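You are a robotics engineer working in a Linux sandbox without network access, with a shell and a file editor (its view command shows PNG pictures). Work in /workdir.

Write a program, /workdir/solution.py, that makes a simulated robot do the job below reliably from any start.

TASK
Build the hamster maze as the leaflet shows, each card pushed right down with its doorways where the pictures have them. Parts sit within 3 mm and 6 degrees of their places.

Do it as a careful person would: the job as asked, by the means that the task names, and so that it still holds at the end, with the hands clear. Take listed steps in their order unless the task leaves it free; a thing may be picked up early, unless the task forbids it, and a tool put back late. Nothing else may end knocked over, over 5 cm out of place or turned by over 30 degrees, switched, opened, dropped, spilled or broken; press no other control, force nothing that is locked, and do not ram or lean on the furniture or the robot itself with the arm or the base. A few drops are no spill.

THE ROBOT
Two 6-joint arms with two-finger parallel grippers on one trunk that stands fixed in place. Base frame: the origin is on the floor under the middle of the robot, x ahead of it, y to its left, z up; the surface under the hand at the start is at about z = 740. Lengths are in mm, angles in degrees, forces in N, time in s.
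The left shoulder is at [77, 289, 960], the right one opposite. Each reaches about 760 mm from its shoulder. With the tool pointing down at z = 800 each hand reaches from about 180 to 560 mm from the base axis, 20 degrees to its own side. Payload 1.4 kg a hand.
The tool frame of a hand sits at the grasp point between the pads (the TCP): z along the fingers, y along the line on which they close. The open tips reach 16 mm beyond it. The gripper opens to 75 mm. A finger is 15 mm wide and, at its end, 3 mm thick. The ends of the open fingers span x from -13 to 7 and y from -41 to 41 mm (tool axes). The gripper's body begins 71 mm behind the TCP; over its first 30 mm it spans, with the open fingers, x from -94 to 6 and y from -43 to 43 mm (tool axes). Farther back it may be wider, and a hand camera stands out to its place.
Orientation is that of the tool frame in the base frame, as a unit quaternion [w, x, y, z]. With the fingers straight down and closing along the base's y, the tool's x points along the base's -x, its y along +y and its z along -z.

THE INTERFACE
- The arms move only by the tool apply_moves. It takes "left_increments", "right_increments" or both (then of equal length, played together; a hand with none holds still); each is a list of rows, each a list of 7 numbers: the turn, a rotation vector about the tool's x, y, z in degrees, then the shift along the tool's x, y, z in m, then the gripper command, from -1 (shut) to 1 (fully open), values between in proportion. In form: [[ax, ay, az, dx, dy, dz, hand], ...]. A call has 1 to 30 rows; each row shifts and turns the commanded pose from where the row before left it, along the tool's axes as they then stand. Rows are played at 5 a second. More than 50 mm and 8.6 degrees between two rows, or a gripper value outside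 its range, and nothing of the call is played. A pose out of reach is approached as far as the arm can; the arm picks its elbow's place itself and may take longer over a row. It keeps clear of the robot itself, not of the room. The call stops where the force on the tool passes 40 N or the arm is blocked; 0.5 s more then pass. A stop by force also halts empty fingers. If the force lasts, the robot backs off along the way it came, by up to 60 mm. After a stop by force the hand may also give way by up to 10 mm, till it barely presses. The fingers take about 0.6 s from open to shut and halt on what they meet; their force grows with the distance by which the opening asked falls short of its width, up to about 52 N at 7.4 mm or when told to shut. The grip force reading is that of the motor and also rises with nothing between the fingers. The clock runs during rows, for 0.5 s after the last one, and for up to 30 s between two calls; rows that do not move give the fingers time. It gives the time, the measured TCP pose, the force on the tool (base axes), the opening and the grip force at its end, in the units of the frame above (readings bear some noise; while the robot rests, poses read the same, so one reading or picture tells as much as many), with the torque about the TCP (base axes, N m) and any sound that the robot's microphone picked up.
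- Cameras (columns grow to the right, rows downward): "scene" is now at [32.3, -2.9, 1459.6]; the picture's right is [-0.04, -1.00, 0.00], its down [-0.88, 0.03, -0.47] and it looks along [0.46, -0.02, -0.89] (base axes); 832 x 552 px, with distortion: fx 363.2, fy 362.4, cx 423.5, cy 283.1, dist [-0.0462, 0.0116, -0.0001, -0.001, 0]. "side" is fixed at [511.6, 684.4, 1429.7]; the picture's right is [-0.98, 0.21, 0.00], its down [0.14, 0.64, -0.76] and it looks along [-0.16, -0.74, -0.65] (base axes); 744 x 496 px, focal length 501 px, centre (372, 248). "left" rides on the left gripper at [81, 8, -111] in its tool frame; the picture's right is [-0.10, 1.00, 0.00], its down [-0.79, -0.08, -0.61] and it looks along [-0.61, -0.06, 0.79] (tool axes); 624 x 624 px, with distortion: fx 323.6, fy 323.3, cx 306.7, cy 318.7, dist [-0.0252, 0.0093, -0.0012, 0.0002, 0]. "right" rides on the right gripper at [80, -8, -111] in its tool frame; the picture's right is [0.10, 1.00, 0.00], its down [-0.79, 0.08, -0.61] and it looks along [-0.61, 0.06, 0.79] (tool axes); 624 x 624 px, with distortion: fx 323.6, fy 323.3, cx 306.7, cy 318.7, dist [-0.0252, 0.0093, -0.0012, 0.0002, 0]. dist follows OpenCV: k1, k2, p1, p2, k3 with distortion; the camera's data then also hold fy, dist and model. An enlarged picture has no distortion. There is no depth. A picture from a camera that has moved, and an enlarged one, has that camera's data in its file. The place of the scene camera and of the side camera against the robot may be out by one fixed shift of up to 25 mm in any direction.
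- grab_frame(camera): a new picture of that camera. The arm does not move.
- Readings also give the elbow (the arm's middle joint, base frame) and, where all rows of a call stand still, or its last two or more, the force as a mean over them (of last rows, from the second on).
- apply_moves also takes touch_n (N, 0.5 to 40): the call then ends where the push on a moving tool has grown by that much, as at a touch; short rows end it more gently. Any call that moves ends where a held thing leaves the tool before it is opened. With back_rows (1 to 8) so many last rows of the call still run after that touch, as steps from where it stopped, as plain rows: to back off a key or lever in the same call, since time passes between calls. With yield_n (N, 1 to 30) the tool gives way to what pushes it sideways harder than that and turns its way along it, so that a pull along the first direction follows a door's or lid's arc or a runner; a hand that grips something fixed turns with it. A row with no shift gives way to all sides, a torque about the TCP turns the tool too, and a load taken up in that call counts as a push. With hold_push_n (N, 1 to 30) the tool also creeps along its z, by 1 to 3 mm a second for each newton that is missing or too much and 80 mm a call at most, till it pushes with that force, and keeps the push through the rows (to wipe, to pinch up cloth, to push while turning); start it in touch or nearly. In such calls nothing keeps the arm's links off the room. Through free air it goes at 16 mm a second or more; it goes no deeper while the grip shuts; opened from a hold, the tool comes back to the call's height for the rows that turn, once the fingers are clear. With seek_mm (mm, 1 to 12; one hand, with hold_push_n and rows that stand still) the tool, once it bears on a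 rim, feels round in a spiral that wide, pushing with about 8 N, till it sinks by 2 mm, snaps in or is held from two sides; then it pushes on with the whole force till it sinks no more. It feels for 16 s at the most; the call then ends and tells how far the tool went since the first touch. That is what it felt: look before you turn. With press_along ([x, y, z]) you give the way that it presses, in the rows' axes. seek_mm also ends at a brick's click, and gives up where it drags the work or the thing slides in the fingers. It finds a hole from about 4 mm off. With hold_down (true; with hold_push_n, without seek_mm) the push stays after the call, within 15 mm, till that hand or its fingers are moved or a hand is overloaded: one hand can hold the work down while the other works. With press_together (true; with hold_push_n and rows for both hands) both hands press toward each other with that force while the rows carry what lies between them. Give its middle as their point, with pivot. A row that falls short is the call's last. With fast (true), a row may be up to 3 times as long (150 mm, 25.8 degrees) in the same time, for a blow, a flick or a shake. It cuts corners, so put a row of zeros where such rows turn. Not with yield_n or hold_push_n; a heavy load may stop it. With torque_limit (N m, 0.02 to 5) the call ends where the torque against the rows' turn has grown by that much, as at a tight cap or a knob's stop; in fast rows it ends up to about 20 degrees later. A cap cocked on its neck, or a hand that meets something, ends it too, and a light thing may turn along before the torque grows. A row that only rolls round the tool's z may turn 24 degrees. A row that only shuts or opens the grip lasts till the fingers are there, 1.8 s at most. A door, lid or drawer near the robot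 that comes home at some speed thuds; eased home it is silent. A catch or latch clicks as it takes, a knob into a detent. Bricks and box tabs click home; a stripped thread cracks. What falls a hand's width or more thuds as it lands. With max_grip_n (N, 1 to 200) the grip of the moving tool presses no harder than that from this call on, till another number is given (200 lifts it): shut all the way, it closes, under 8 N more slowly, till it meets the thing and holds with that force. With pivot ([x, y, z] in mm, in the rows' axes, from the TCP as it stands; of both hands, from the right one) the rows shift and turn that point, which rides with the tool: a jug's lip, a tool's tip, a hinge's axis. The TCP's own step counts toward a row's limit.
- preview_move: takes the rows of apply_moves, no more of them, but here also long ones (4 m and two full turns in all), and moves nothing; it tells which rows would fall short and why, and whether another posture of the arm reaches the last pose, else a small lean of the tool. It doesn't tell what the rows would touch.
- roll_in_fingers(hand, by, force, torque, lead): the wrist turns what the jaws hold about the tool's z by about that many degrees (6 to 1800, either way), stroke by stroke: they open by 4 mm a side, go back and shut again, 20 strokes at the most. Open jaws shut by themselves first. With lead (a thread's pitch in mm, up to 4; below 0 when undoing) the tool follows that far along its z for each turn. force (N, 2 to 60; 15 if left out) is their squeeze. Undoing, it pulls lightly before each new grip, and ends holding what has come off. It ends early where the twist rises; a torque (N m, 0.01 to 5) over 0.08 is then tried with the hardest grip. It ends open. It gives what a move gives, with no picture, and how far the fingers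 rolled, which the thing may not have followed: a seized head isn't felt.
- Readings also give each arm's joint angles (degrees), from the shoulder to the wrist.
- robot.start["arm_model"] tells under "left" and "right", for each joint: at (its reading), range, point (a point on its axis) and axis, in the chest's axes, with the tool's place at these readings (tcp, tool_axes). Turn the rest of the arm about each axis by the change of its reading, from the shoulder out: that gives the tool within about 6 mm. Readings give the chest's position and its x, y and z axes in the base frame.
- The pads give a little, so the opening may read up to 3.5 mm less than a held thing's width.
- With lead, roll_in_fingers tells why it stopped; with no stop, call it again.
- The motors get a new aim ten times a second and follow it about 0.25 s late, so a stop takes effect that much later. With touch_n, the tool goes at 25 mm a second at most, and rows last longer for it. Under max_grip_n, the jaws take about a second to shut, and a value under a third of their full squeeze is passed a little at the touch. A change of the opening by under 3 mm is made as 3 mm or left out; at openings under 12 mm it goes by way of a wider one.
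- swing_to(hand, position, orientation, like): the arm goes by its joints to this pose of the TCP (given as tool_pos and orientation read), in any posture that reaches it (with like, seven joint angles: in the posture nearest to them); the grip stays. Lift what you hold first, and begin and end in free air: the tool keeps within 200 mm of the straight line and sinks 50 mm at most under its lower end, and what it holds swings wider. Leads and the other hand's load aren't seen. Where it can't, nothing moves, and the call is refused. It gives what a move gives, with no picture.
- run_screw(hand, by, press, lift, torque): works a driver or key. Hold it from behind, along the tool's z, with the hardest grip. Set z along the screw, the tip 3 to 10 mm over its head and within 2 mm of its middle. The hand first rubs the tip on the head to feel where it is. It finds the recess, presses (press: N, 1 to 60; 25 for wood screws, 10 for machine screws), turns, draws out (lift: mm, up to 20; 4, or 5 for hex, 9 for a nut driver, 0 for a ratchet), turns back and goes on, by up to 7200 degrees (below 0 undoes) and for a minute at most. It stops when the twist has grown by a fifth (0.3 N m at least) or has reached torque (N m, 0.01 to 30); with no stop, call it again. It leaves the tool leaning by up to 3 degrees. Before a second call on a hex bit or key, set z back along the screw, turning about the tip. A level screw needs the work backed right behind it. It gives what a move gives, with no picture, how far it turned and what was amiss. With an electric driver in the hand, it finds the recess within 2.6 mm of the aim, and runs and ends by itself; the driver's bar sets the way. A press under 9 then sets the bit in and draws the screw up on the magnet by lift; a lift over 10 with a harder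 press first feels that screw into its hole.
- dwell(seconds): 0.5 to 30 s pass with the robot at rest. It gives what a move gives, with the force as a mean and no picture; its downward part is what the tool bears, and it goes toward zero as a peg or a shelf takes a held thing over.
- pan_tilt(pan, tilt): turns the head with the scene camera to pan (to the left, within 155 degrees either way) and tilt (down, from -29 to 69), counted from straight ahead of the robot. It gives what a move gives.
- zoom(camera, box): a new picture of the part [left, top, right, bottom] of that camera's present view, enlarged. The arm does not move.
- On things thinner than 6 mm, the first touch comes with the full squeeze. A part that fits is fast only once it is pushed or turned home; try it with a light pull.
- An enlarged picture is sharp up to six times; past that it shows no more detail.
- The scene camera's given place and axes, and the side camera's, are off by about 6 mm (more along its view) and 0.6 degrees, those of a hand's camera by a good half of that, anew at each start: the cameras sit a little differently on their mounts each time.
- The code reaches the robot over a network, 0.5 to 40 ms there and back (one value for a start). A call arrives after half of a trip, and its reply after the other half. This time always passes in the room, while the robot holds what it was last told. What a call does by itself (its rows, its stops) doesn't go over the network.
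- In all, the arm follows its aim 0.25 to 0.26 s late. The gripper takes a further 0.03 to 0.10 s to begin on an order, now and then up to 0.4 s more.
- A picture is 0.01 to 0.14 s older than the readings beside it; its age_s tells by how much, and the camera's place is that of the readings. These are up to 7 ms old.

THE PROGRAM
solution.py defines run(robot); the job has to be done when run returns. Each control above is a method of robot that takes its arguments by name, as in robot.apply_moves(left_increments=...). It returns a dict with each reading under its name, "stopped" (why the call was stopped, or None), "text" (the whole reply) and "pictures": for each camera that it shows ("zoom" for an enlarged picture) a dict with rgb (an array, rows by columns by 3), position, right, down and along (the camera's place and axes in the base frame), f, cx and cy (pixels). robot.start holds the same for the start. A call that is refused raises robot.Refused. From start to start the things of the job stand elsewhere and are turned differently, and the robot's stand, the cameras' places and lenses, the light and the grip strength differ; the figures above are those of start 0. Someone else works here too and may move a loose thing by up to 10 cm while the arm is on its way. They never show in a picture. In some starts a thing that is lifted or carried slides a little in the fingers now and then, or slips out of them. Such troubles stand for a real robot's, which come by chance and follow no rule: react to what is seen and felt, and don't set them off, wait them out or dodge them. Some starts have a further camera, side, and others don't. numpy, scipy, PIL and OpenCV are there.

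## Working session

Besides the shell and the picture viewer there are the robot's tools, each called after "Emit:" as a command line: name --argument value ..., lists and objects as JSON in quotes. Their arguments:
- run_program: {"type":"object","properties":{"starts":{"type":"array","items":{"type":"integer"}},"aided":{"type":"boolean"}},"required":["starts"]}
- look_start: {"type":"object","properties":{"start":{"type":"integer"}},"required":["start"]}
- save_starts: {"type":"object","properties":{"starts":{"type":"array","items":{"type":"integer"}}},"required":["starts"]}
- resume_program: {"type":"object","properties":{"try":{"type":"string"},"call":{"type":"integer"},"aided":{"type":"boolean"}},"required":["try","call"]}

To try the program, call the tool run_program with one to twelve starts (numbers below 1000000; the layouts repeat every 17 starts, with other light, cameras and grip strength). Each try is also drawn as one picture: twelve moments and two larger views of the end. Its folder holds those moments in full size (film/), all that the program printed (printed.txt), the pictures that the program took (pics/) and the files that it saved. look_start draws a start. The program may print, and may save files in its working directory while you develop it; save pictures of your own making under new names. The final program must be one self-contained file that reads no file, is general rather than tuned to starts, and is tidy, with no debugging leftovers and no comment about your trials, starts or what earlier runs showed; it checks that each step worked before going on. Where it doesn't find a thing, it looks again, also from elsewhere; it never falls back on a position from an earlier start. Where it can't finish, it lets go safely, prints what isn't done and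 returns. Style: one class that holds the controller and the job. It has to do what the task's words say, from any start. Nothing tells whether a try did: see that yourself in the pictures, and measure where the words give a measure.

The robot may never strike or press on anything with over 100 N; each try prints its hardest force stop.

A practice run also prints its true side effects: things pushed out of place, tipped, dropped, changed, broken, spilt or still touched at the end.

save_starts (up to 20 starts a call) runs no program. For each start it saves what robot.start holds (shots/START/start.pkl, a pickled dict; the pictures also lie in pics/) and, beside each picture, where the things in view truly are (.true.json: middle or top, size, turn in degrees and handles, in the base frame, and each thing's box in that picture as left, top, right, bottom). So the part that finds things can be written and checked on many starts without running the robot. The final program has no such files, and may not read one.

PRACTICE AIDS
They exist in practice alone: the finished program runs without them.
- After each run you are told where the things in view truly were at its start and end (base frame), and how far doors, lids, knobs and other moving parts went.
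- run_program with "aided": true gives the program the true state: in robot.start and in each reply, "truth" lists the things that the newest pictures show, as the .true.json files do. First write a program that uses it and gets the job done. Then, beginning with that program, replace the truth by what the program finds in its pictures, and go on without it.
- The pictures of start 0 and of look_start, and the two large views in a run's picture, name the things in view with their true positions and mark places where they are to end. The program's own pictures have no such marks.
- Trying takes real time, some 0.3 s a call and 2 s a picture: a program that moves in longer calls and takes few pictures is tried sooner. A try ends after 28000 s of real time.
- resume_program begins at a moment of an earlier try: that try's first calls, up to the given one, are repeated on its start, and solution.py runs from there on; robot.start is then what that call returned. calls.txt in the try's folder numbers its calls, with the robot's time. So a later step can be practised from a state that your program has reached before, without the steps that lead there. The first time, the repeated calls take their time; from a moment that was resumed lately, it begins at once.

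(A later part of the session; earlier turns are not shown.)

```bash
cd /workdir && cat src/c_vision.py src/d_arm.py src/e_parts.py
```

```text
# ---------------------------------------------------------------- pictures


def make_view(picture):
    """A picture with its lens; camera is the camera's pose, and screen what stands in its way."""
    left, _, right = np.linalg.svd(np.transpose([picture["right"], picture["down"], picture["along"]]))
    rgb = np.asarray(picture["rgb"], np.float32)
    return Bag(rgb=rgb, smooth=cv2.GaussianBlur(rgb, (0, 0), 0.7), camera=pose(picture["position"], left @ right),
               focal=np.array([picture["f"], picture.get("fy", picture["f"])]), screen=shape(),
               centre=np.array([picture["cx"], picture["cy"]]), lens=np.array(picture.get("dist", [0] * 5), float))


def pixels(view, local):
    """Pixels of points given in the camera's axes."""
    depth = np.maximum(local[..., 2], 1e-3)
    x, y = np.clip(local[..., 0] / depth, -2, 2), np.clip(local[..., 1] / depth, -2, 2)
    k1, k2, p1, p2, k3 = view.lens
    r = x * x + y * y
    gain = 1 + r * (k1 + r * (k2 + r * k3))
    bent = [x * gain + 2 * p1 * x * y + p2 * (r + 2 * x * x), y * gain + p1 * (r + 2 * y * y) + 2 * p2 * x * y]
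    return np.stack(bent, -1) * view.focal + view.centre


def project(view, points):
    return pixels(view, apply(inv(view.camera), points))


def rays(view, spots):
    matrix = np.array([[view.focal[0], 0, view.centre[0]], [0, view.focal[1], view.centre[1]], [0, 0, 1]])
    flat = cv2.undistortPoints(np.reshape(spots, (-1, 1, 2)).astype(float), matrix, view.lens)[:, 0]
    return unit(np.c_[flat, np.ones(len(flat))] @ view.camera[:3, :3].T)


def on_level(view, spots, z):
    """Where the rays through pixels meet a level plane."""
    eye, along = view.camera[:3, 3], rays(view, spots)
    return eye + along * ((z - eye[2]) / np.minimum(along[:, 2], -1e-3))[:, None]


def within(view, spots, margin=4):
    return ((spots > margin) & (spots < np.array(view.rgb.shape[1::-1]) - 1 - margin)).all(-1)


def sample(image, spots):
    """Values of an image between its pixels."""
    flat = spots.reshape(-1, 2).astype(np.float32)
    padded = np.resize(flat, (len(flat) // 1024 + 1, 1024, 2))
    values = cv2.remap(image, padded, None, cv2.INTER_LINEAR, borderMode=cv2.BORDER_REPLICATE)
    return values.reshape(-1, *image.shape[2:])[:len(flat)].reshape(spots.shape[:-1] + image.shape[2:])


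def in_sight(view, body, frame, limit=1500):
    """Edge samples of a shape at a pose that the view shows: points and runs in the shape's frame."""
    eye = apply(inv(frame), view.camera[:3, 3])
    sight = unit(body.points - eye)
    across = np.cross(body.runs, sight)
    points = body.points + unit(across) * body.radii[:, None]
    chosen = np.nonzero(within(view, project(view, apply(frame, points))) & (np.linalg.norm(across, axis=1) > 0.2))[0]
    chosen = chosen[~hidden(view.camera[:3, 3], apply(frame, points[chosen]), view.screen, 0)]
    chosen = chosen[~hidden(eye, points[chosen], body)]
    if len(chosen) > limit:
        chosen = chosen[np.linspace(0, len(chosen) - 1, limit).astype(int)]
    return points[chosen], body.runs[chosen]


def traces(view, frame, points, runs):
    """Pixels of edge samples, and the normals of their edges in the picture."""
    spots = project(view, apply(frame, points))
    along = unit(project(view, apply(frame, points + runs * 0.5)) - spots)
    return spots, along[:, ::-1] * [1, -1]


def find_steps(view, spots, normals, reach):
    """Offsets along the normals to the likeliest step in colour, and how clear each is (0 to 1)."""
    offsets = np.arange(-np.ceil(reach) - 2, np.ceil(reach) + 2.1, 0.5 if reach < 5 else 1)
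    step = offsets[1] - offsets[0]
    grid = (spots[:, None, None] + normals[:, None, None] * offsets[:, None, None]
            + (normals[:, ::-1] * [1, -1])[:, None, None] * np.arange(-2, 3)[:, None])
    profile = sample(view.smooth, grid).mean(2)
    span = round(1 / step)
    change = profile[:, 2 * span:] - profile[:, :-2 * span]
    level = (profile[:, 2 * span:] + profile[:, :-2 * span]).mean(2) / 2
    strength = np.linalg.norm(change, axis=2) / np.sqrt(level + 15)
    offsets = offsets[span + 1:-span - 1]
    before, here, after = strength[:, :-2], strength[:, 1:-1], strength[:, 2:]
    peaks = (here > before) & (here >= after) & (np.abs(offsets) <= reach)
    clear = peaks * np.clip((here - 0.5) / 2.5, 0, 1)
    best = np.argmax(clear * here**0.3 * np.exp(-(offsets / reach)**2), 1)
    rows = np.arange(len(spots))
    before, here, after = before[rows, best], here[rows, best], after[rows, best]
    fine = np.clip((before - after) / (2 * (before + after - 2 * here) - 1e-9), -0.5, 0.5)
    return offsets[best] + fine * step, clear[rows, best]


def fit_edges(views, body, start, spread, reaches, pivot=(0, 0, 0), limit=1500):
    """Fit a shape's pose to the edges in pictures.

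    spread is the doubt about the starting pose (three shifts, three turns about the pivot, in the shape's
    axes), and reaches are the search widths in pixels, round by round. Gives the pose, the share and
    number of edge samples that were found in place, and the doubt that is left.
    """
    anchor, step = start @ pose(pivot), np.zeros(6)
    prior = np.diag(1 / np.square(spread))
    frame, seen, last = start, [], np.full(6, np.inf)
    for reach in reaches:
        if np.abs(step - last).max() > 1:
            seen, last = [in_sight(view, body, frame, limit) for view in views], step.copy()
        slopes, misses, weights = [np.zeros((0, 6))], [np.zeros(0)], [np.zeros(0)]
        trials = [anchor @ nudge(step + 0.01 * axis) @ inv(pose(pivot)) for axis in np.eye(6)]
        for view, (points, runs) in zip(views, seen):
            if len(points):
                spots, normals = traces(view, frame, points, runs)
                offsets, clear = find_steps(view, spots, normals, reach)
                moves = np.array([project(view, apply(trial, points)) - spots for trial in trials])
                slopes.append(np.einsum("knj,nj->nk", moves, normals) / 0.01)
                misses.append(offsets)
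                weights.append(clear)
        slopes, misses, weights = np.vstack(slopes), np.concatenate(misses), np.concatenate(weights)
        change, scale = np.zeros(6), max(0.5, reach / 4)
        for width in (3 * scale, 2 * scale, scale, scale):
            trust = weights / (1 + ((misses - slopes @ change) / width)**2)**2 / (2 * scale)**2
            normal = slopes.T @ (slopes * trust[:, None]) + prior
            change = np.linalg.solve(normal, slopes.T @ (trust * misses) - prior @ step)
        step = step + change
        frame = anchor @ nudge(step) @ inv(pose(pivot))
    found = np.minimum(1, 2 * weights) * (np.abs(misses - slopes @ change) < 1)
    return Bag(pose=frame, share=found.sum() / max(1, len(found)), count=found.sum(), step=step,
               doubt=np.sqrt(np.diag(np.linalg.inv(normal))))


def edge_maps(view, width):
    """For six directions of the normal, how near each pixel lies to such an edge (1 on it)."""
    dx, dy = (cv2.Sobel(view.smooth, cv2.CV_32F, *order) / 4 for order in ((1, 0), (0, 1)))
    xx, xy, yy = (cv2.blur((a * b).sum(2), (5, 5)) for a, b in ((dx, dx), (dx, dy), (dy, dy)))
    direction = np.arctan2(2 * xy, xx - yy) / 2
    strong = np.hypot(2 * xy, xx - yy) / (view.smooth.mean(2) + 15) > 4
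    maps = []
    for k in range(6):
        aligned = np.cos(2 * (direction - k * np.pi / 6)) > 0.6
        distance = cv2.distanceTransform((~(strong & aligned)).astype(np.uint8), cv2.DIST_L2, 3)
        maps.append(np.exp(-(np.minimum(distance, 50) / width)**2))
    return np.array(maps)


def rank_poses(view, body, start, trials, width):
    """Trial poses near a start, ordered by how well the shape's edges then meet the picture's."""
    points, runs = in_sight(view, body, start, 350)
    if not len(points):
        return [start]
    normals = traces(view, start, points, runs)[1]
    bins = np.round(np.arctan2(normals[:, 1], normals[:, 0]) / (np.pi / 6)).astype(int) % 6
    maps = edge_maps(view, width)
    spots = pixels(view, carried(inv(view.camera) @ np.array(trials), points))
    inside = within(view, spots, 0)
    column, row = np.moveaxis(np.where(inside[..., None], np.round(spots), 0).astype(int), -1, 0)
    scores = np.where(inside, maps[bins, row, column], 0.3).mean(1)
    return [trials[k] for k in np.argsort(-scores)]


def board_green(rgb):
    red, green, blue = np.moveaxis(rgb + 4, -1, 0)
    return (green > 1.04 * red) & (green > 0.98 * blue) & (blue > 0.55 * green) & (green < 2 * red) & (green > 25)



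def plan_view(view, mask, z, low, high, cell):
    """A mask as it falls on a level plane, between two corners; rows run along x and columns along y."""
    x, y = np.meshgrid(*(np.arange(a, b, cell) for a, b in zip(low, high)), indexing="ij")
    spots = project(view, np.stack([x, y, np.full(x.shape, z)], -1))
    return np.where(within(view, spots), sample(mask.astype(np.float32), spots), 0).astype(np.float32)


def board_poses(view, z):
    """Likely poses of the board in a picture, from its green around the maze."""
    cell, low = 6, (-100, -900)
    green = plan_view(view, board_green(view.smooth), z, low, (1100, 900), cell)
    x, y = np.meshgrid(np.arange(-330, 331, cell), np.arange(-480, 481, cell), indexing="ij")
    found = []
    for angle in range(-24, 25, 2):
        u, v = np.abs(np.moveaxis(apply(spin(2, -angle), np.stack([x, y, 0 * x], -1)), -1, 0)[:2])
        pattern = np.where((u < 150) & (v < 390), 1, -1.0 * ((u < 190) & (v < 430))) - 2 * ((u < 110) & (v < 120))
        _, score, _, (column, row) = cv2.minMaxLoc(cv2.matchTemplate(green, pattern.astype(np.float32), cv2.TM_CCORR))
        found.append((-score, angle, low[0] + 330 + row * cell, low[1] + 480 + column * cell))
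    return [shift(x, y, z) @ spin(2, angle) for _, angle, x, y in sorted(found)[:3]]


def search(view, body, start, trials, spread, width, pivot=(0, 0, 0), enough=0.75, count=4):
    """Fit a shape from the best few trial poses that differ; gives the best fit."""
    fits, tried = [], []
    for trial in rank_poses(view, body, start, trials, width):
        if all(np.abs(gap(trial, other) / spread).max() > 0.5 for other in tried):
            tried.append(trial)
            fits.append(fit_edges([view], body, trial, spread, [2.5 * width, 1.5 * width, 5, 3, 2, 2], pivot, 800))
            if len(fits) == count or fits[-1].share > enough:
                break
    return max(fits, key=lambda fit: fit.share)

# ---------------------------------------------------------------- what the readings miss
# An arm's errors: its mount (6), joint offsets (6), sag (6), play (6) and a local rest at the tool (6).

STIFFNESS = np.array([1.0, 1.0, 1.0, 0.12, 0.12, 0.12])
FRICTION = np.array([0.4, 1.5, 1.2, 1.6, 1.15, 0.75])
SCATTER = np.array([0.05, 0.3, 0.22, 0.15, 0.15, 0.12])
PLAY = np.array([0.2, 0.05, 0.02, 0.08, 0.17, 0.07])
SAG = np.array([0, 0.05, 0.02, 0.5, 0.3, 0])
PARKED = np.array([-8.0, -12, 112, 68, 90, -8])
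LOCAL_DOUBT = np.array([0.6, 0.6, 0.6, 0.17, 0.17, 0.17])
ERROR_DOUBT = np.r_[[9] * 3, [1.2] * 3, [2.5] * 6, SAG * 0.6, PLAY * 0.5, LOCAL_DOUBT]


def new_arm(hand):
    return Bag(hand=hand, base=np.eye(4), errors=np.r_[np.zeros(12), SAG, np.zeros(12)],
               covariance=np.diag(ERROR_DOUBT**2), friction=np.array([-FRICTION, FRICTION]), slack=np.zeros(6),
               joints=None, aim=None, width=75.0, grip=1.0, mount=None, seen_at=np.zeros(6), held=None, hold=None)


def weight_torques(hand, joints):
    """Torque of the arm's own weight on each joint, in N m."""
    angles = np.radians(np.moveaxis(joints, -1, 0))
    fore, pitch = angles[1] + angles[2], angles[1] + angles[2] + angles[3]
    wrist = (1.05 + 0.52 * np.sin(angles[4])) * np.sin(pitch)
    elbow = 4.95 * np.sin(fore) - 1.44 * np.cos(fore) + wrist
    sway = -0.52 * np.cos(angles[4]) * np.cos(pitch)
    return np.stack([0 * fore, 8.5 * np.sin(angles[1]) + elbow, elbow, wrist, sway, 0 * fore], -1)


def joint_errors(arm, joints, errors):
    return errors[6:12] + errors[12:18] * weight_torques(arm.hand, joints) + errors[18:24] * arm.slack


def arm_mount(arm, errors):
    shoulder = shift(60, 300 * SIDES[arm.hand], 960)
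    return arm.base @ shoulder @ nudge(errors[:6]) @ inv(shoulder)


def tool_at(arm, joints=None, errors=None):
    """True pose of the tool in the kit's frame, by default as the arm stands."""
    joints, errors = arm.joints if joints is None else joints, arm.errors if errors is None else errors
    return arm_mount(arm, errors) @ forward(arm.hand, joints + joint_errors(arm, joints, errors)) @ nudge(errors[24:])


def joints_for(arm, tools):
    """Joint readings that bring the tool to true poses, and the leeway there (mm; a degree counts as 2)."""
    true, reach = inverse(arm.hand, inv(arm_mount(arm, arm.errors)) @ tools @ inv(nudge(arm.errors[24:])))
    joints = true - joint_errors(arm, true - joint_errors(arm, true, arm.errors), arm.errors)
    limits = np.minimum(np.minimum(joints, true) - JOINT_LOW, JOINT_HIGH - np.maximum(joints, true)).min(-1)
    return joints, np.minimum(np.minimum(reach, spare_reach(joints[..., 2])), 2 * limits)


def slopes_of(function, values):
    """How a pose changes, in its own axes, with each of the values that it is made from."""
    here = function(values)
    return np.transpose([gap(here, function(values + 0.01 * axis)) / 0.01 for axis in np.eye(len(values))])


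def foresee(arm):
    """Let the local rest fade with the way gone since the last look; gives slopes and doubt of the tool's pose."""
    kept = 0.9 * np.exp(-size(arm.joints - arm.seen_at) / 15)
    fade = np.r_[np.ones(24), [kept] * 6]
    arm.errors, arm.seen_at = arm.errors * fade, arm.joints
    arm.covariance = arm.covariance * np.outer(fade, fade) + np.diag((1 - fade**2) * ERROR_DOUBT**2)
    slopes = slopes_of(lambda errors: tool_at(arm, errors=errors), arm.errors)
    return slopes @ arm.covariance @ slopes.T


def learn(arm, tool, doubt):
    """Kalman step of an arm's errors toward a tool pose that a picture has shown."""
    errors = arm.errors
    for _ in range(2):
        slopes = slopes_of(lambda values: tool_at(arm, errors=values), errors)
        miss = gap(tool_at(arm, errors=errors), tool) + slopes @ (errors - arm.errors)
        gain = arm.covariance @ slopes.T @ np.linalg.inv(slopes @ arm.covariance @ slopes.T + np.diag(doubt**2))
        errors = arm.errors + gain @ miss
    arm.errors, arm.covariance = errors, arm.covariance - gain @ slopes @ arm.covariance


def lag_for_force(arm, joints, point, force):
    """How far the joints' aims must lead for a point of the tool (kit frame) to push with a force."""
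    tool = tool_at(arm, joints)
    lever = inv(tool) @ pose(point)
    slopes = slopes_of(lambda values: tool_at(arm, values) @ lever, joints)
    return np.degrees(slopes[:3].T @ force) / 1000 / STIFFNESS

# ---------------------------------------------------------------- the parts, in the leaflet's order
# A part has its pose, its goal, the turns that leave it looking the same (twins), its feet, the height over
# its goal at which it meets its seat (rim), and the miss along its x and y that the seat takes (slack).

OVER_WALLS = 70.0
FINGERTIP = np.array([1.0, 0, 16])


def grasp_at(tip, lean, width, cost, frame=np.eye(4)):
    """A grasp: the tool's pose in the part's frame, closing along the y of the given frame."""
    return Bag(tool=frame @ pose(tip) @ spin(1, lean) @ DOWN @ pose(-FINGERTIP), width=width, cost=cost)


def top_grasps(height, width, places, depths):
    return [grasp_at((x, 0, height - depth), lean, width, abs(x) / 30 + (max(depths) - depth) / 6, spin(2, yaw))
            for yaw in (0, 180) for x in places for depth in depths for lean in range(-50, 56, 5)]


def new_part(name, body, start, goal, half, rim, slack, grasps, twins=(0,), squeeze=200):
    feet = np.array([(x * half[0], y * half[1], 0) for x in (-1, 1) for y in (-1, 1)])
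    palms = carried(np.array([grasp.tool for grasp in grasps]), palm_points())
    grasps = [grasp for grasp, palm in zip(grasps, palms) if distances(palm, body).min() > 5]
    return Bag(name=name, shape=body, pose=start, goal=goal, feet=feet, rim=rim, slack=np.array(slack), grasps=grasps,
               twins=np.array([spin(2, angle) for angle in twins]), squeeze=squeeze, loose=start is None, done=False)


def kit_parts():
    across, parts = spin(2, -90), []
    for name, y, x, doors in (("blue", 190, -31, (-93, 31, 93)), ("yellow", 252, 31, (-93, -31, 93))):
        parts.append(new_part(name + " card", card_shape(121, 56, doors, top_slits=(-62, 0, 62)), shift(15, y),
                              shift(x, 0, FLOOR) @ across, (121, 2), 56, (1, 2),
                              top_grasps(56, 4, range(-60, 61, 15), (16, 22))))
    for name, y, seat, doors in (("pink", -232, 62, (-62, 62)), ("white", -284, 0, (0, 62)), ("orange", -180, -62, (-62,))):
        parts.append(new_part(name + " card", card_shape(90, 56, doors, low_slits=(-31, 31)), shift(35, y),
                              shift(0, seat, FLOOR), (90, 2), 56, (1, 2),
                              top_grasps(56, 4, range(-56, 57, 7), (12, 16, 20))))
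    for name, x, side in (("green", 75, -1), ("red", 0, 1)):
        parts.append(new_part(name + " gate", card_shape(24, 76), shift(x, -345) @ across,
                              shift(side * 98.5, -side * 93, FLOOR) @ across, (24, 2), 56, (2, 1),
                              top_grasps(76, 4, range(-12, 13, 6), (12, 16))))
    flag_grasps = [grasp_at((0, 0, z), lean, 8, abs(yaw % 180) / 40 + abs(z - 80) / 40, spin(2, yaw))
                   for yaw in (0, 180) for z in (60, 70, 80, 90) for lean in range(-50, 56, 5)]
    parts.append(new_part("flag", flag_shape(), shift(100, 345) @ across, shift(*SOCKET, FLOOR) @ across, (3, 3), 27.5,
                          (1.5, 1.5), flag_grasps))
    return parts


def grasp_costs(arm, relief, frames, grasps, spread, rise):
    """Cost of each grasp on a part at each pose, with the fingers so much wider and room to rise; inf if it fails."""
    tools = np.asarray(frames)[:, None] @ np.array([grasp.tool for grasp in grasps])
    widths = np.broadcast_to([grasp.width for grasp in grasps], tools.shape[:2])
    costs = np.where(tools[..., 2, 2] < -0.55, 0.0, np.inf)
    live = np.isfinite(costs)
    leeway = np.minimum(joints_for(arm, tools[live])[1], joints_for(arm, shift(z=rise) @ tools[live])[1])
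    costs[live] = np.where(leeway > 7, 40 / np.maximum(leeway, 7) + 5 * (1 + tools[live][:, 2, 2]), np.inf)
    for width in np.unique(widths):
        skin = np.vstack([finger_points(width + 2 * spread), palm_points()])
        rows, columns = np.nonzero(np.isfinite(costs) & (widths == width))
        for k in range(0, len(rows), 2000):
            chosen = rows[k:k + 2000], columns[k:k + 2000]
            points = carried(tools[chosen], skin)
            for wide, high, cost in ((1, 1, np.inf), (2, 1.5, 3), (4, 2, 1.2), (7, 2.5, 0.5)):
                costs[chosen] += np.where(headroom(relief, points, wide).min(-1) < high, cost, 0)
    return costs
```

```bash
cd /workdir && cat src/f_class.py src/g_see.py
```

```text
# ---------------------------------------------------------------- the job


class MazeBuilder:
    """Moves the arms, looks through the cameras and builds the maze part by part."""

    class Setback(Exception):
        """A step that did not work."""

    def __init__(self, robot):
        self.robot = robot
        self.arms = [new_arm(hand) for hand in SIDES]
        self.parts = kit_parts()
        self.maze, self.board, self.room = maze_shape(), board_shape(), shape()
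        for arm in self.arms:
            arm.joints = arm.aim = inverse(arm.hand, reading_pose(robot.start, arm.hand))[0]
            arm.width = robot.start[arm.hand + "_gripper_width"]

    # ------------------------------------------------------------ moving

    def note(self, arm, reply, path=()):
        """Take in the readings after a path; the joints trail their motors by the gears' play."""
        motors = inverse(arm.hand, reading_pose(reply, arm.hand))[0]
        for joints in [*(motors + step - path[-1] for step in path), motors]:
            arm.joints = np.clip(arm.joints, joints - PLAY, joints + PLAY)
        arm.slack, arm.width = (arm.joints - motors) / PLAY, reply[arm.hand + "_gripper_width"]

    def send(self, arm, aims, **options):
        """Play joint aims as rows; tells whether all of them were played."""
        rows, last = [], forward(arm.hand, arm.aim)
        for aim in aims:
            aim = np.clip(aim, np.maximum(JOINT_LOW + 1, [-180, -180, 29, -180, -180, -180]), JOINT_HIGH - 1)
            whole = gap(last, forward(arm.hand, aim))
            count = int(max(size(whole[:3]) / 42, size(whole[3:]) / 7.5)) + 1
            for joints in np.linspace(arm.aim, aim, count + 1)[1:]:
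                step, last = gap(last, forward(arm.hand, joints)), forward(arm.hand, joints)
                rows.append([*step[3:], *step[:3] / 1000, arm.grip])
            arm.aim = aim
        for k in range(0, len(rows), 30):
            reply = self.robot.apply_moves(**{arm.hand + "_increments": np.array(rows[k:k + 30]).tolist()}, **options)
            if reply["stopped"] or "as far as the arm can" in reply["text"]:
                self.log("SHORT", arm.hand, reply["stopped"], [l for l in reply["text"].split("\n") if " as far" in l])  #D
                return self.catch_up(arm, reply), False
        return reply, True

    def catch_up(self, arm, reply):
        """After a call that ended early, set the arm's aim to where it stands."""
        arm.aim = inverse(arm.hand, reading_pose(reply, arm.hand))[0]
        try:
            return self.robot.swing_to(hand=arm.hand, position=reply[arm.hand + "_tool_pos"],
                                       orientation=reply[arm.hand + "_orientation"])
        except self.robot.Refused:
            return reply

    def play(self, arm, path, free=True, insist=False, lead=0.0):
        """Follow a path of joint angles, with each aim leading by its joint's friction.

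        In free air the friction is learnt anew; to insist is to keep a lead that has not yet moved its joint.
        """
        start = last = arm.joints
        lag = arm.aim - start if insist else np.clip(arm.aim - start, *arm.friction)
        low, high, aims = np.minimum(arm.friction[0], lag), np.maximum(arm.friction[1], lag), []
        for joints in path:
            lag, last = np.clip(lag + 8 * (joints - last), low, high), joints
            aims.append(joints + lag + lead)
        reply, whole = self.send(arm, aims)
        self.note(arm, reply, path)
        self.trace(arm, path, start, free, reply)  #D
        if free and whole:
            run = path[-1] - [start, *path][-min(3, len(path)) - 1]
            for row, sign in enumerate((-1, 1)):
                went = (sign * run > 0.3) & (sign * (arm.joints - start) > 0.25)
                found = sign * np.clip(sign * (arm.aim - arm.joints), 0.2 * FRICTION, 2.5 * FRICTION)
                arm.friction[row] += 0.6 * went * (found - arm.friction[row])
        return whole

    def set_grip(self, arm, width, **options):
        arm.grip = float(np.clip(width / 37.5 - 1, -1, 1))
        self.note(arm, self.send(arm, [arm.aim] * 3, **options)[0])

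    def stroke(self, arm, target, step=5.0, **options):
        """Go straight up or down to a tool pose, along the upright line through it."""
        above = tool_at(arm)[2, 3] - target[2, 3]
        heights = np.linspace(above, 0, int(abs(above) / step) + 2)[1:]
        return self.play(arm, joints_for(arm, np.array([shift(z=z) @ target for z in heights]))[0], **options)

    def scenery(self, without=None):
        return joined([self.maze, self.board, self.room] + [
            moved(part.pose, part.shape) for part in self.parts if part.pose is not None and part is not without])

    def lifted(self, arm, joints, rise):
        """Joint angles that hold the tool higher, drawn toward the shoulder as far as the reach demands."""
        tool = tool_at(arm, joints)
        inward = unit((arm_mount(arm, arm.errors) @ [60, 300 * SIDES[arm.hand], 0, 1] - tool[:, 3])[:2])
        options, leeway = joints_for(arm, np.array([shift(*inward * k, rise) @ tool for k in range(0, 121, 10)]))
        return options[np.argmax(leeway > 8)] if rise and leeway.max() > 8 else joints - [0, rise / 7, 0, 0, 0, 0]

    def route(self, arm, goal):
        """A path to joint angles that keeps the hand and its load over everything, or the best there is."""
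        relief = relief_of(self.scenery(arm.held))
        skin = np.vstack([finger_points(arm.width), palm_points()]
                         + ([apply(arm.hold, arm.held.shape.points[::2])] if arm.held else []))
        routes = []
        for first, second in sorted(itertools.product((0, 30, 70, 120), repeat=2), key=sum):
            stops = [arm.joints, self.lifted(arm, arm.joints, first), self.lifted(arm, goal, second), goal]
            path = [joints for a, b in chain(stops) if size(b - a) > 0.01
                    for joints in np.linspace(a, b, int(size((b - a) * [8, 8, 7, 5, 5, 4]) / 10) + 2)[1:]]
            points = carried(np.array([tool_at(arm, joints) for joints in [arm.joints, *path, goal]]), skin)
            away = np.minimum(*(np.linalg.norm(points - end, axis=-1) for end in (points[0], points[-1])))
            room = np.select([away < 25, away < 50], [headroom(relief, points, wide) for wide in (0, 5)],
                             headroom(relief, points, 12))
            shortfall = max(0, (np.minimum(14, away / 4) - room)[away > 8].max(initial=0))
            routes.append((shortfall, len(routes), path or [goal]))
            if not shortfall:
                break
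        shortfall, _, path = min(routes)
        self.log("route", len(routes), round(shortfall, 1), len(path))  #D
        if shortfall > 10:
            raise self.Setback("there is no free way for the " + arm.hand + " hand")
        return path

    def travel(self, arm, goal):
        for _ in range(3):
            path = self.route(arm, goal)
            if self.play(arm, path[1:-3:2] + path[-3:]):
                return
        raise self.Setback("the " + arm.hand + " arm is blocked")

    def park(self, arm):
        if size(arm.joints - PARKED) > 6:
            self.travel(arm, PARKED)

    def settle(self, arm, target, point, allowed, rounds=5):
        """Bring a point of the tool to where a tool pose has it, by the few joints that pay their scatter.

        allowed is the miss that counts as one: shifts and turns in the axes of the point's frame.
        """
        for _ in range(rounds):
            slopes = slopes_of(lambda joints: tool_at(arm, joints) @ point, arm.joints) / allowed[:, None]
            miss = gap(tool_at(arm) @ point, target @ point) / allowed
            choices = []
            for used in map(np.array, itertools.product((False, True), repeat=6)):
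                step = used * np.linalg.solve((slopes * used).T @ (slopes * used) + 0.01 * np.eye(6), (slopes * used).T @ miss)
                choices.append((size(miss - slopes @ step)**2 + 0.7 * size(slopes * SCATTER * used)**2, tuple(step)))
            cost, step = min(choices)
            if cost > size(miss)**2 - 0.5:
                return
            self.play(arm, [arm.joints + step], insist=True)

    # ------------------------------------------------------------ seeing

    def picture(self, camera, box=None):
        if box is None:
            return make_view(self.robot.grab_frame(camera=camera)["pictures"][camera])
        return make_view(self.robot.zoom(camera=camera, box=[int(edge) for edge in box])["pictures"]["zoom"])

    def robot_shape(self):
        """The arms, hands and platform in the kit's frame."""
        bodies = [moved(self.arms[0].base, shape([PLATFORM]))]
        for arm in self.arms:
            true = arm.joints + joint_errors(arm, arm.joints, arm.errors)
            bodies += [moved(arm_mount(arm, arm.errors), arm_shape(arm.hand, true)), moved(tool_at(arm), hand_shape(arm.width))]
        return joined(bodies)

    def find_mount(self, arm):
        """Where the hand's camera sits, from the outline of the open fingers in its pictures."""
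        self.set_grip(arm, 75)
        start = self.robot.start
        given = inv(reading_pose(start, arm.hand)) @ make_view(start["pictures"][arm.hand]).camera
        views = [self.picture(arm.hand), make_view(start["pictures"][arm.hand])]
        for view in views:
            view.camera = np.eye(4)
        outline = moved(inv(given), finger_outline(arm.width))
        fit = max((fit_edges(views, outline, shift(z=depth), [2, 2, 5, 0.3, 0.3, 0.3], [14, 10, 7, 5, 3, 2, 2])
                   for depth in (0, -6, 6)), key=lambda fit: fit.share + 0.05 * (fit.pose[2, 3] == fit.step[2]))
        self.log("mount", arm.hand, fit.share, fit.step)  #D
        arm.mount = given @ inv(fit.pose)

    def find_kit(self):
        """Find the board and the leaflet with the head's camera."""
        for arm in self.arms:
            arm.base = np.eye(4)
        kit = joined([self.maze, self.board] + [moved(part.pose, part.shape) for part in self.parts if not part.loose])
        for pan, tilt in ((3, 58), (20, 52), (-15, 52), (3, 68), (45, 50), (-45, 50)):
            self.robot.pan_tilt(pan=pan, tilt=tilt)
            self.robot.dwell(seconds=0.5)
            view = self.picture("scene")
            view.screen = self.robot_shape()
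            fit = max((fit_edges([view], kit, shift(z=z) @ start, [20, 20, 15, 1, 1, 2], [12, 8, 6, 4, 3, 2, 2])
                       for z in (0, 15) for start in board_poses(view, 757)), key=lambda fit: fit.share)
            self.log("kit", fit.share, fit.pose[:3, 3], turn_vector(fit.pose))  #D
            if fit.share > 0.6 and fit.count > 300:
                break
        else:
            raise self.Setback("the kit is not to be seen")
        level = pose(fit.pose[:3, 3]) @ spin(2, heading(fit.pose))
        for arm in self.arms:
            arm.base = inv(level)
        self.head_error = level @ inv(fit.pose)
        view.camera, view.screen = inv(fit.pose) @ view.camera, joined([self.robot_shape(), kit])
        trials = [shift(x, y, TABLE) @ spin(2, angle)
                  for x in range(150, 300, 8) for y in range(-200, 201, 8) for angle in range(-18, 19, 3)]
        leaflet = search(view, leaflet_shape(), shift(200, 0, TABLE), trials, np.array([8, 8, 0.3, 0.1, 0.1, 2]), 4, enough=0.85)
        self.log("leaflet", leaflet.share, leaflet.pose[:3, 3], heading(leaflet.pose))  #D
        stands = [leaflet.pose] if leaflet.share > 0.55 else [shift(165, y, TABLE) for y in (-200, 200)]
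        self.room = joined([moved(frame, leaflet_shape()) for frame in stands] + [moved(inv(level), shape([PLATFORM]))])
        self.room = Bag(**{**vars(shape()), **{key: vars(self.room)[key] for key in ("middles", "axes", "halves")}})

    def look(self, arm, free=True):
        """A picture from a hand, with the camera's place corrected by the kit's edges; the arm's model learns from it."""
        doubt = np.sqrt(np.diag(foresee(arm)))
        tool, view = tool_at(arm), self.picture(arm.hand)
        view.camera = tool @ arm.mount
        kit = self.landmarks(arm)
        view.screen = moved(tool, joined([hand_shape(arm.width)] + ([moved(arm.hold, arm.held.shape)] if arm.held else [])))
        spread = np.repeat([2 + 2 * doubt[:3].max(), 0.6 + 2 * doubt[3:].max()], 3)
        fit = None
        if doubt[3:].max() < 0.8:
            fit = fit_edges([view], kit, np.eye(4), spread, [10, 6, 4, 3, 2, 2], tool[:3, 3])
        if fit is None or fit.share < 0.6:
            span = np.clip(3 * doubt[3:].max(), 2.5, 8)
            eye, turns = view.camera, np.linspace(-span, span, 13)
            trials = [eye @ nudge(np.array([0, 0, 0, *angles])) @ inv(eye)
                      for angles in itertools.product(turns, turns, turns[::2])]
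            fits = [search(view, kit, np.eye(4), trials, np.maximum(spread, [8, 8, 8, 2, 2, 2]), 5, tool[:3, 3], 0.65, 6), fit]
            fit = max((fit for fit in fits if fit), key=lambda fit: fit.share)
        view.sure = fit.share > 0.5 and fit.count > 80
        found = inv(fit.pose) @ tool
        self.log("look", arm.hand, round(fit.share, 2), int(fit.count), gap(tool, found), fit.doubt[[0, 1, 2, 5]])  #D
        if view.sure:
            learn(arm, found, np.repeat([0.1 + 2 * fit.doubt[:3].max(), 0.03 + 2 * fit.doubt[3:].max()], 3))
            view.camera, view.screen = found @ arm.mount, moved(inv(fit.pose), view.screen)
        view.tool = view.camera @ inv(arm.mount)
        self.keep(arm, view)  #D
        return view

    def landmarks(self, arm):
        """What a hand's camera steers by: all that stands still, with the edges of what stands exactly."""
        exact = [self.maze, self.board] + [moved(part.pose, part.shape) for part in self.parts
                                           if not part.loose and not part.done and part is not arm.held]
        whole = self.scenery(arm.held)
        return Bag(**{**vars(joined(exact)), **{key: vars(whole)[key] for key in ("middles", "axes", "halves")}})

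    def fit_part(self, arm, view, part, start, spread, reaches=(6, 4, 3, 2, 2)):
        view.screen = joined([moved(view.tool, hand_shape(arm.width)), self.scenery(part)])
        return fit_edges([view], part.shape, start, spread, reaches, corners_of(part.shape).mean((0, 1)))
```

```bash
cd /workdir && cat src/h_job.py src/y_run.py build.py dev/hook.py dev/lib.py L
```

```text
    # ------------------------------------------------------------ handling

    def plan(self, part):
        """The best hand and grasp that take a part from where it is to its goal."""
        relief, best = relief_of(self.scenery(part)), []
        for arm in self.arms:
            picks = grasp_costs(arm, relief, part.pose @ part.twins, part.grasps, 4, 35)
            places = grasp_costs(arm, relief, part.goal @ part.twins, part.grasps, 1.5, OVER_WALLS)
            costs = picks.min(0) + places.min(0) + [grasp.cost for grasp in part.grasps]
            k = costs.argmin()
            best.append(Bag(cost=costs[k], arm=arm, grasp=part.grasps[k], twin=part.twins[picks[:, k].argmin()],
                            goal=part.goal @ part.twins[places[:, k].argmin()]))
        self.log("plan", part.name, [(round(b.cost, 1), b.grasp.tool[:3, 3], b.grasp.tool[:3, 2]) for b in best])  #D
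        return min(best, key=lambda move: move.cost)

    def pick(self, part, move):
        arm, grasp = move.arm, move.grasp
        self.park(self.arms[arm is self.arms[0]])
        part.pose = part.pose @ move.twin
        self.set_grip(arm, grasp.width + 20)
        target = part.pose @ grasp.tool
        self.travel(arm, joints_for(arm, shift(z=45) @ target)[0])
        self.look(arm)
        self.stroke(arm, shift(z=28) @ target)
        view = self.look(arm)
        fit = self.fit_part(arm, view, part, part.pose, [1, 0.5, 0.2, 2, 0.1, 0.2])
        self.log("standing", round(fit.share, 2), int(fit.count), fit.step, fit.doubt)  #D
        self.settle(arm, shift(z=28) @ target, pose(FINGERTIP), np.array([2, 1, 4, 1.5, 2, 1]))
        self.stroke(arm, target)
        self.look(arm)
        self.settle(arm, target, pose(FINGERTIP), np.array([1.5, 0.7, 1.5, 1, 2, 0.7]))
        self.set_grip(arm, 0, max_grip_n=part.squeeze)
        self.log("width", arm.width)  #D
        view = self.look(arm)
        fit = self.fit_part(arm, view, part, part.pose, [1, 0.5, 0.2, 2, 0.1, 0.5])
        self.log("gripped", round(fit.share, 2), int(fit.count), fit.step, gap(grasp.tool, inv(fit.pose) @ view.tool))  #D
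        miss = gap(grasp.tool, inv(fit.pose) @ view.tool) * [1, 0, 1, 0, 1, 0]
        arm.held, arm.hold = part, inv(grasp.tool @ nudge(miss))
        self.stroke(arm, shift(z=35) @ tool_at(arm), free=False)
        self.watch(arm)

    def watch(self, arm):
        """Look at the kit and at the part in the hand; gives the part's pose."""
        view, part = self.look(arm), arm.held
        fit = self.fit_part(arm, view, part, view.tool @ arm.hold, [0.5, 0.3, 0.5, 0.5, 0.3, 0.3])
        self.log("held", round(fit.share, 2), int(fit.count), fit.step, fit.doubt)  #D
        return view.tool @ arm.hold

    def misses(self, part, frame, goal):
        """How far each foot is from its goal, in the goal's axes."""
        return apply(inv(goal) @ frame, part.feet) - part.feet

    def insert(self, arm, part, goal):
        def at(height):
            return shift(z=height) @ goal @ inv(arm.hold)
        self.travel(arm, joints_for(arm, at(OVER_WALLS + 6))[0])
        self.watch(arm)
        allowed = np.array([*part.slack * 0.45, 3, 1, 0.7, np.degrees(0.45 * part.slack[1] / part.feet[:, 0].max())])
        self.stroke(arm, at(part.rim + 8), 3)
        for attempt in range(12):
            for _ in range(3):
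                miss = self.misses(part, self.watch(arm), goal)
                self.log("hover", miss[[0, 3]].ravel())  #D
                if (np.abs(miss[:, :2]) < 0.7 * part.slack).all():
                    break
                self.settle(arm, at(part.rim + 5), arm.hold, allowed)
            height = miss[:, 2].mean()
            while True:
                wanted = max(min(height, part.rim) - 12, -6)
                self.stroke(arm, at(wanted), 3, free=False)
                miss = self.misses(part, tool_at(arm) @ arm.hold, goal)
                self.log("down", round(wanted, 1), miss[[0, 3]].ravel())  #D
                height = miss[:, 2].mean()
                if height > wanted + 5 or height < 1:
                    break
            miss = self.misses(part, self.watch(arm), goal)
            self.log("stuck?", miss[[0, 3]].ravel())  #D
            if miss[:, 2].mean() < 1.5:
                break
            self.stroke(arm, at(part.rim + 14), 4, free=False)
            self.stroke(arm, at(part.rim + 6), 3)
        self.log("ATTEMPTS", part.name, attempt + 1)  #D
        self.play(arm, [arm.joints], free=False)
        self.set_grip(arm, arm.width + 8)
        part.pose, part.done, arm.held = goal, True, None
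        self.stroke(arm, shift(z=45) @ tool_at(arm), free=False)
        view = self.look(arm)
        fit = self.fit_part(arm, view, part, goal, [1, 1, 2, 2, 1, 1])
        self.log("placed", round(fit.share, 2), int(fit.count), fit.step, fit.doubt)  #D

    def build(self):
        for arm in self.arms:
            self.play(arm, list(np.linspace(arm.joints, PARKED, 14)[1:]))
            self.find_mount(arm)
        self.find_kit()
        for arm in self.arms:
            self.look(arm)
        for part in self.parts:
            move = self.plan(part)
            if move.cost == np.inf:
                continue
            self.pick(part, move)
            self.insert(move.arm, part, move.goal)
        for arm in self.arms:
            self.park(arm)


def run(robot):
    MazeBuilder(robot).build()
import glob,sys,re
s=''.join(open(f).read() for f in sorted(glob.glob('/workdir/src/[a-y]*_*.py')))
if 'final' in sys.argv: s=''.join(l for l in s.splitlines(True) if not l.rstrip().endswith('#D'))
else: s+=open('/workdir/dev/hook.py').read()
open('/workdir/solution.py','w').write(s);compile(s,'solution.py','exec');print(len(s.splitlines()),'lines')

import pickle,time,traceback,os
np.set_printoptions(precision=2,suppress=True,linewidth=220)
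_F=open('log.txt','w');_K=[];_T=[];_t0=time.time()
def _log(self,*a): print('%4d'%getattr(self,'_n',0),*[round(float(x),2) if isinstance(x,(float,np.floating)) else x for x in a],flush=True,file=_F)
def _keep(self,arm,view):
    _K.append(dict(n=self._n,pic=self._p,hand=arm.hand,camera=view.camera,tool=view.tool,width=arm.width,held=arm.held and self.parts.index(arm.held) if False else next((i for i,p in enumerate(self.parts) if p is arm.held),None),hold=arm.hold,poses=[p.pose for p in self.parts],joints=arm.joints,errors=arm.errors,mount=arm.mount))
def _trace(self,arm,path,start,free,reply):
    _T.append(dict(n=self._n,hand=arm.hand,start=start,goal=path[-1],steps=len(path),end=arm.joints,aim=arm.aim,free=free,friction=arm.friction.copy(),F=reply[arm.hand+'_force']))
MazeBuilder.log=_log;MazeBuilder.keep=_keep;MazeBuilder.trace=_trace
class _Spy:
    def __init__(s,robot): s.r=robot;s.start=robot.start;s.Refused=robot.Refused;MazeBuilder._n=0;MazeBuilder._p=0
    def __getattr__(s,name):
        def call(**kw):
            r=getattr(s.r,name)(**kw);MazeBuilder._n+=1
            if r['pictures']: MazeBuilder._p+=1
            snd=[l for l in r['text'].split('\n') if 'sound' in l or 'microphone' in l or 'left the' in l]
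            if snd: print('SOUND',MazeBuilder._n,snd,file=_F)
            return r
        return call
_run=run
def run(robot):
    try: _run(_Spy(robot))
    except Exception: traceback.print_exc(file=__import__('sys').stdout)
    finally: pickle.dump((_K,_T),open('log.pkl','wb'));print('real',round(time.time()-_t0));print('\n'*0)
import glob,pickle,json,time,sys
_s=''.join(open(_f).read() for _f in sorted(glob.glob('/workdir/src/[a-y]*_*.py')));open('/tmp/all.py','w').write(_s);exec(compile(_s,'/tmp/all.py','exec'))
np.set_printoptions(precision=2,suppress=True,linewidth=190)
def loadpic(path):
    path=path.replace('.png','').replace('.json','')
    d=json.load(open(path+'.json'));d['rgb']=cv2.imread(path+'.png')[:,:,::-1].copy()
    return d
LAY=[(373,-40),(373,60),(473,10),(423,10),(373,-40),(473,60),(473,110),(423,10),(373,60),(523,-40),(373,110),(473,-40),(373,160),(423,60),(423,110),(423,160),(423,160)]
def overlay(view,body,frame,im=None,col=(255,0,255),k=1):
    if im is None: im=cv2.resize(view.rgb[:,:,::-1].astype(np.uint8),None,fx=k,fy=k,interpolation=cv2.INTER_CUBIC)
    P,T=in_sight(view,body,frame,9999)
    if len(P):
      for a,b in zip(project(view,apply(frame,P-T*.7)),project(view,apply(frame,P+T*.7))): cv2.line(im,tuple((((a+.5)*k-.5)*16).astype(int)),tuple((((b+.5)*k-.5)*16).astype(int)),col,1,16,4)
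    return im
def sheet(ims,n,path='/tmp/a.png',w=None):
    if w: ims=[cv2.resize(i,(w,round(w*ims[0].shape[0]/ims[0].shape[1])),interpolation=cv2.INTER_AREA) for i in ims]
    ims=list(ims)+[np.zeros_like(ims[0])]*(-len(ims)%n)
    cv2.imwrite(path,np.vstack([np.hstack(ims[i:i+n]) for i in range(0,len(ims),n)]))
def rpose(r,h):
    q=r[h+'_orientation'];return pose(r[h+'_tool_pos'],Rotation.from_quat([*q[1:],q[0]]).as_matrix())
def fullkit():
    L=[maze_shape(),board_shape()]
    for y,d in((190,(-93,31,93)),(252,(-93,-31,93))): L.append(moved(shift(15,y),card_shape(121,56,d,(-62,0,62))))
    for y,d in((-180,(-62,)),(-232,(-62,62)),(-284,(0,62))): L.append(moved(shift(35,y),card_shape(90,56,d,(),(-31,31))))
    for x in(0,75): L.append(moved(shift(x,-345)@spin(2,-90),card_shape(24,76)))
    L.append(moved(shift(100,345)@spin(2,-90),flag_shape()))
    return joined(L)
def coarse(v,K,F,pivot):
    eye=v.camera
    g=np.arange(-7.5,7.6,1.25)
    tr=[eye@nudge(np.array([0,0,0,a,b,c]))@inv(eye)@F for a in g for b in g for c in np.arange(-6,6.1,2)]
    rk=rank_poses(v,K,F,tr,5);best=None;used=[]
    for T in rk:
        if any(np.abs(gap(T,U)[3:]).max()<1.5 for U in used): continue
        used.append(T)
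        f=fit_edges([v],K,T,[15,15,15,3,3,3],[14,10,7,5,3,2,2],apply(inv(F),pivot),700)
        if best is None or f.share>best.share: best=f;best.n=len(used)
        if len(used)>=5 or best.share>.6: break
    return best
#!/bin/bash
# usage: ./L start  -> log of the newest run of that start
d=$(ls -d /workdir/runs/*_start$1 | tail -1); sed 's/array//g; s/np.float64//g; s/  */ /g; s/\[ /[/g; s/ \]/]/g' $d/log.txt
```

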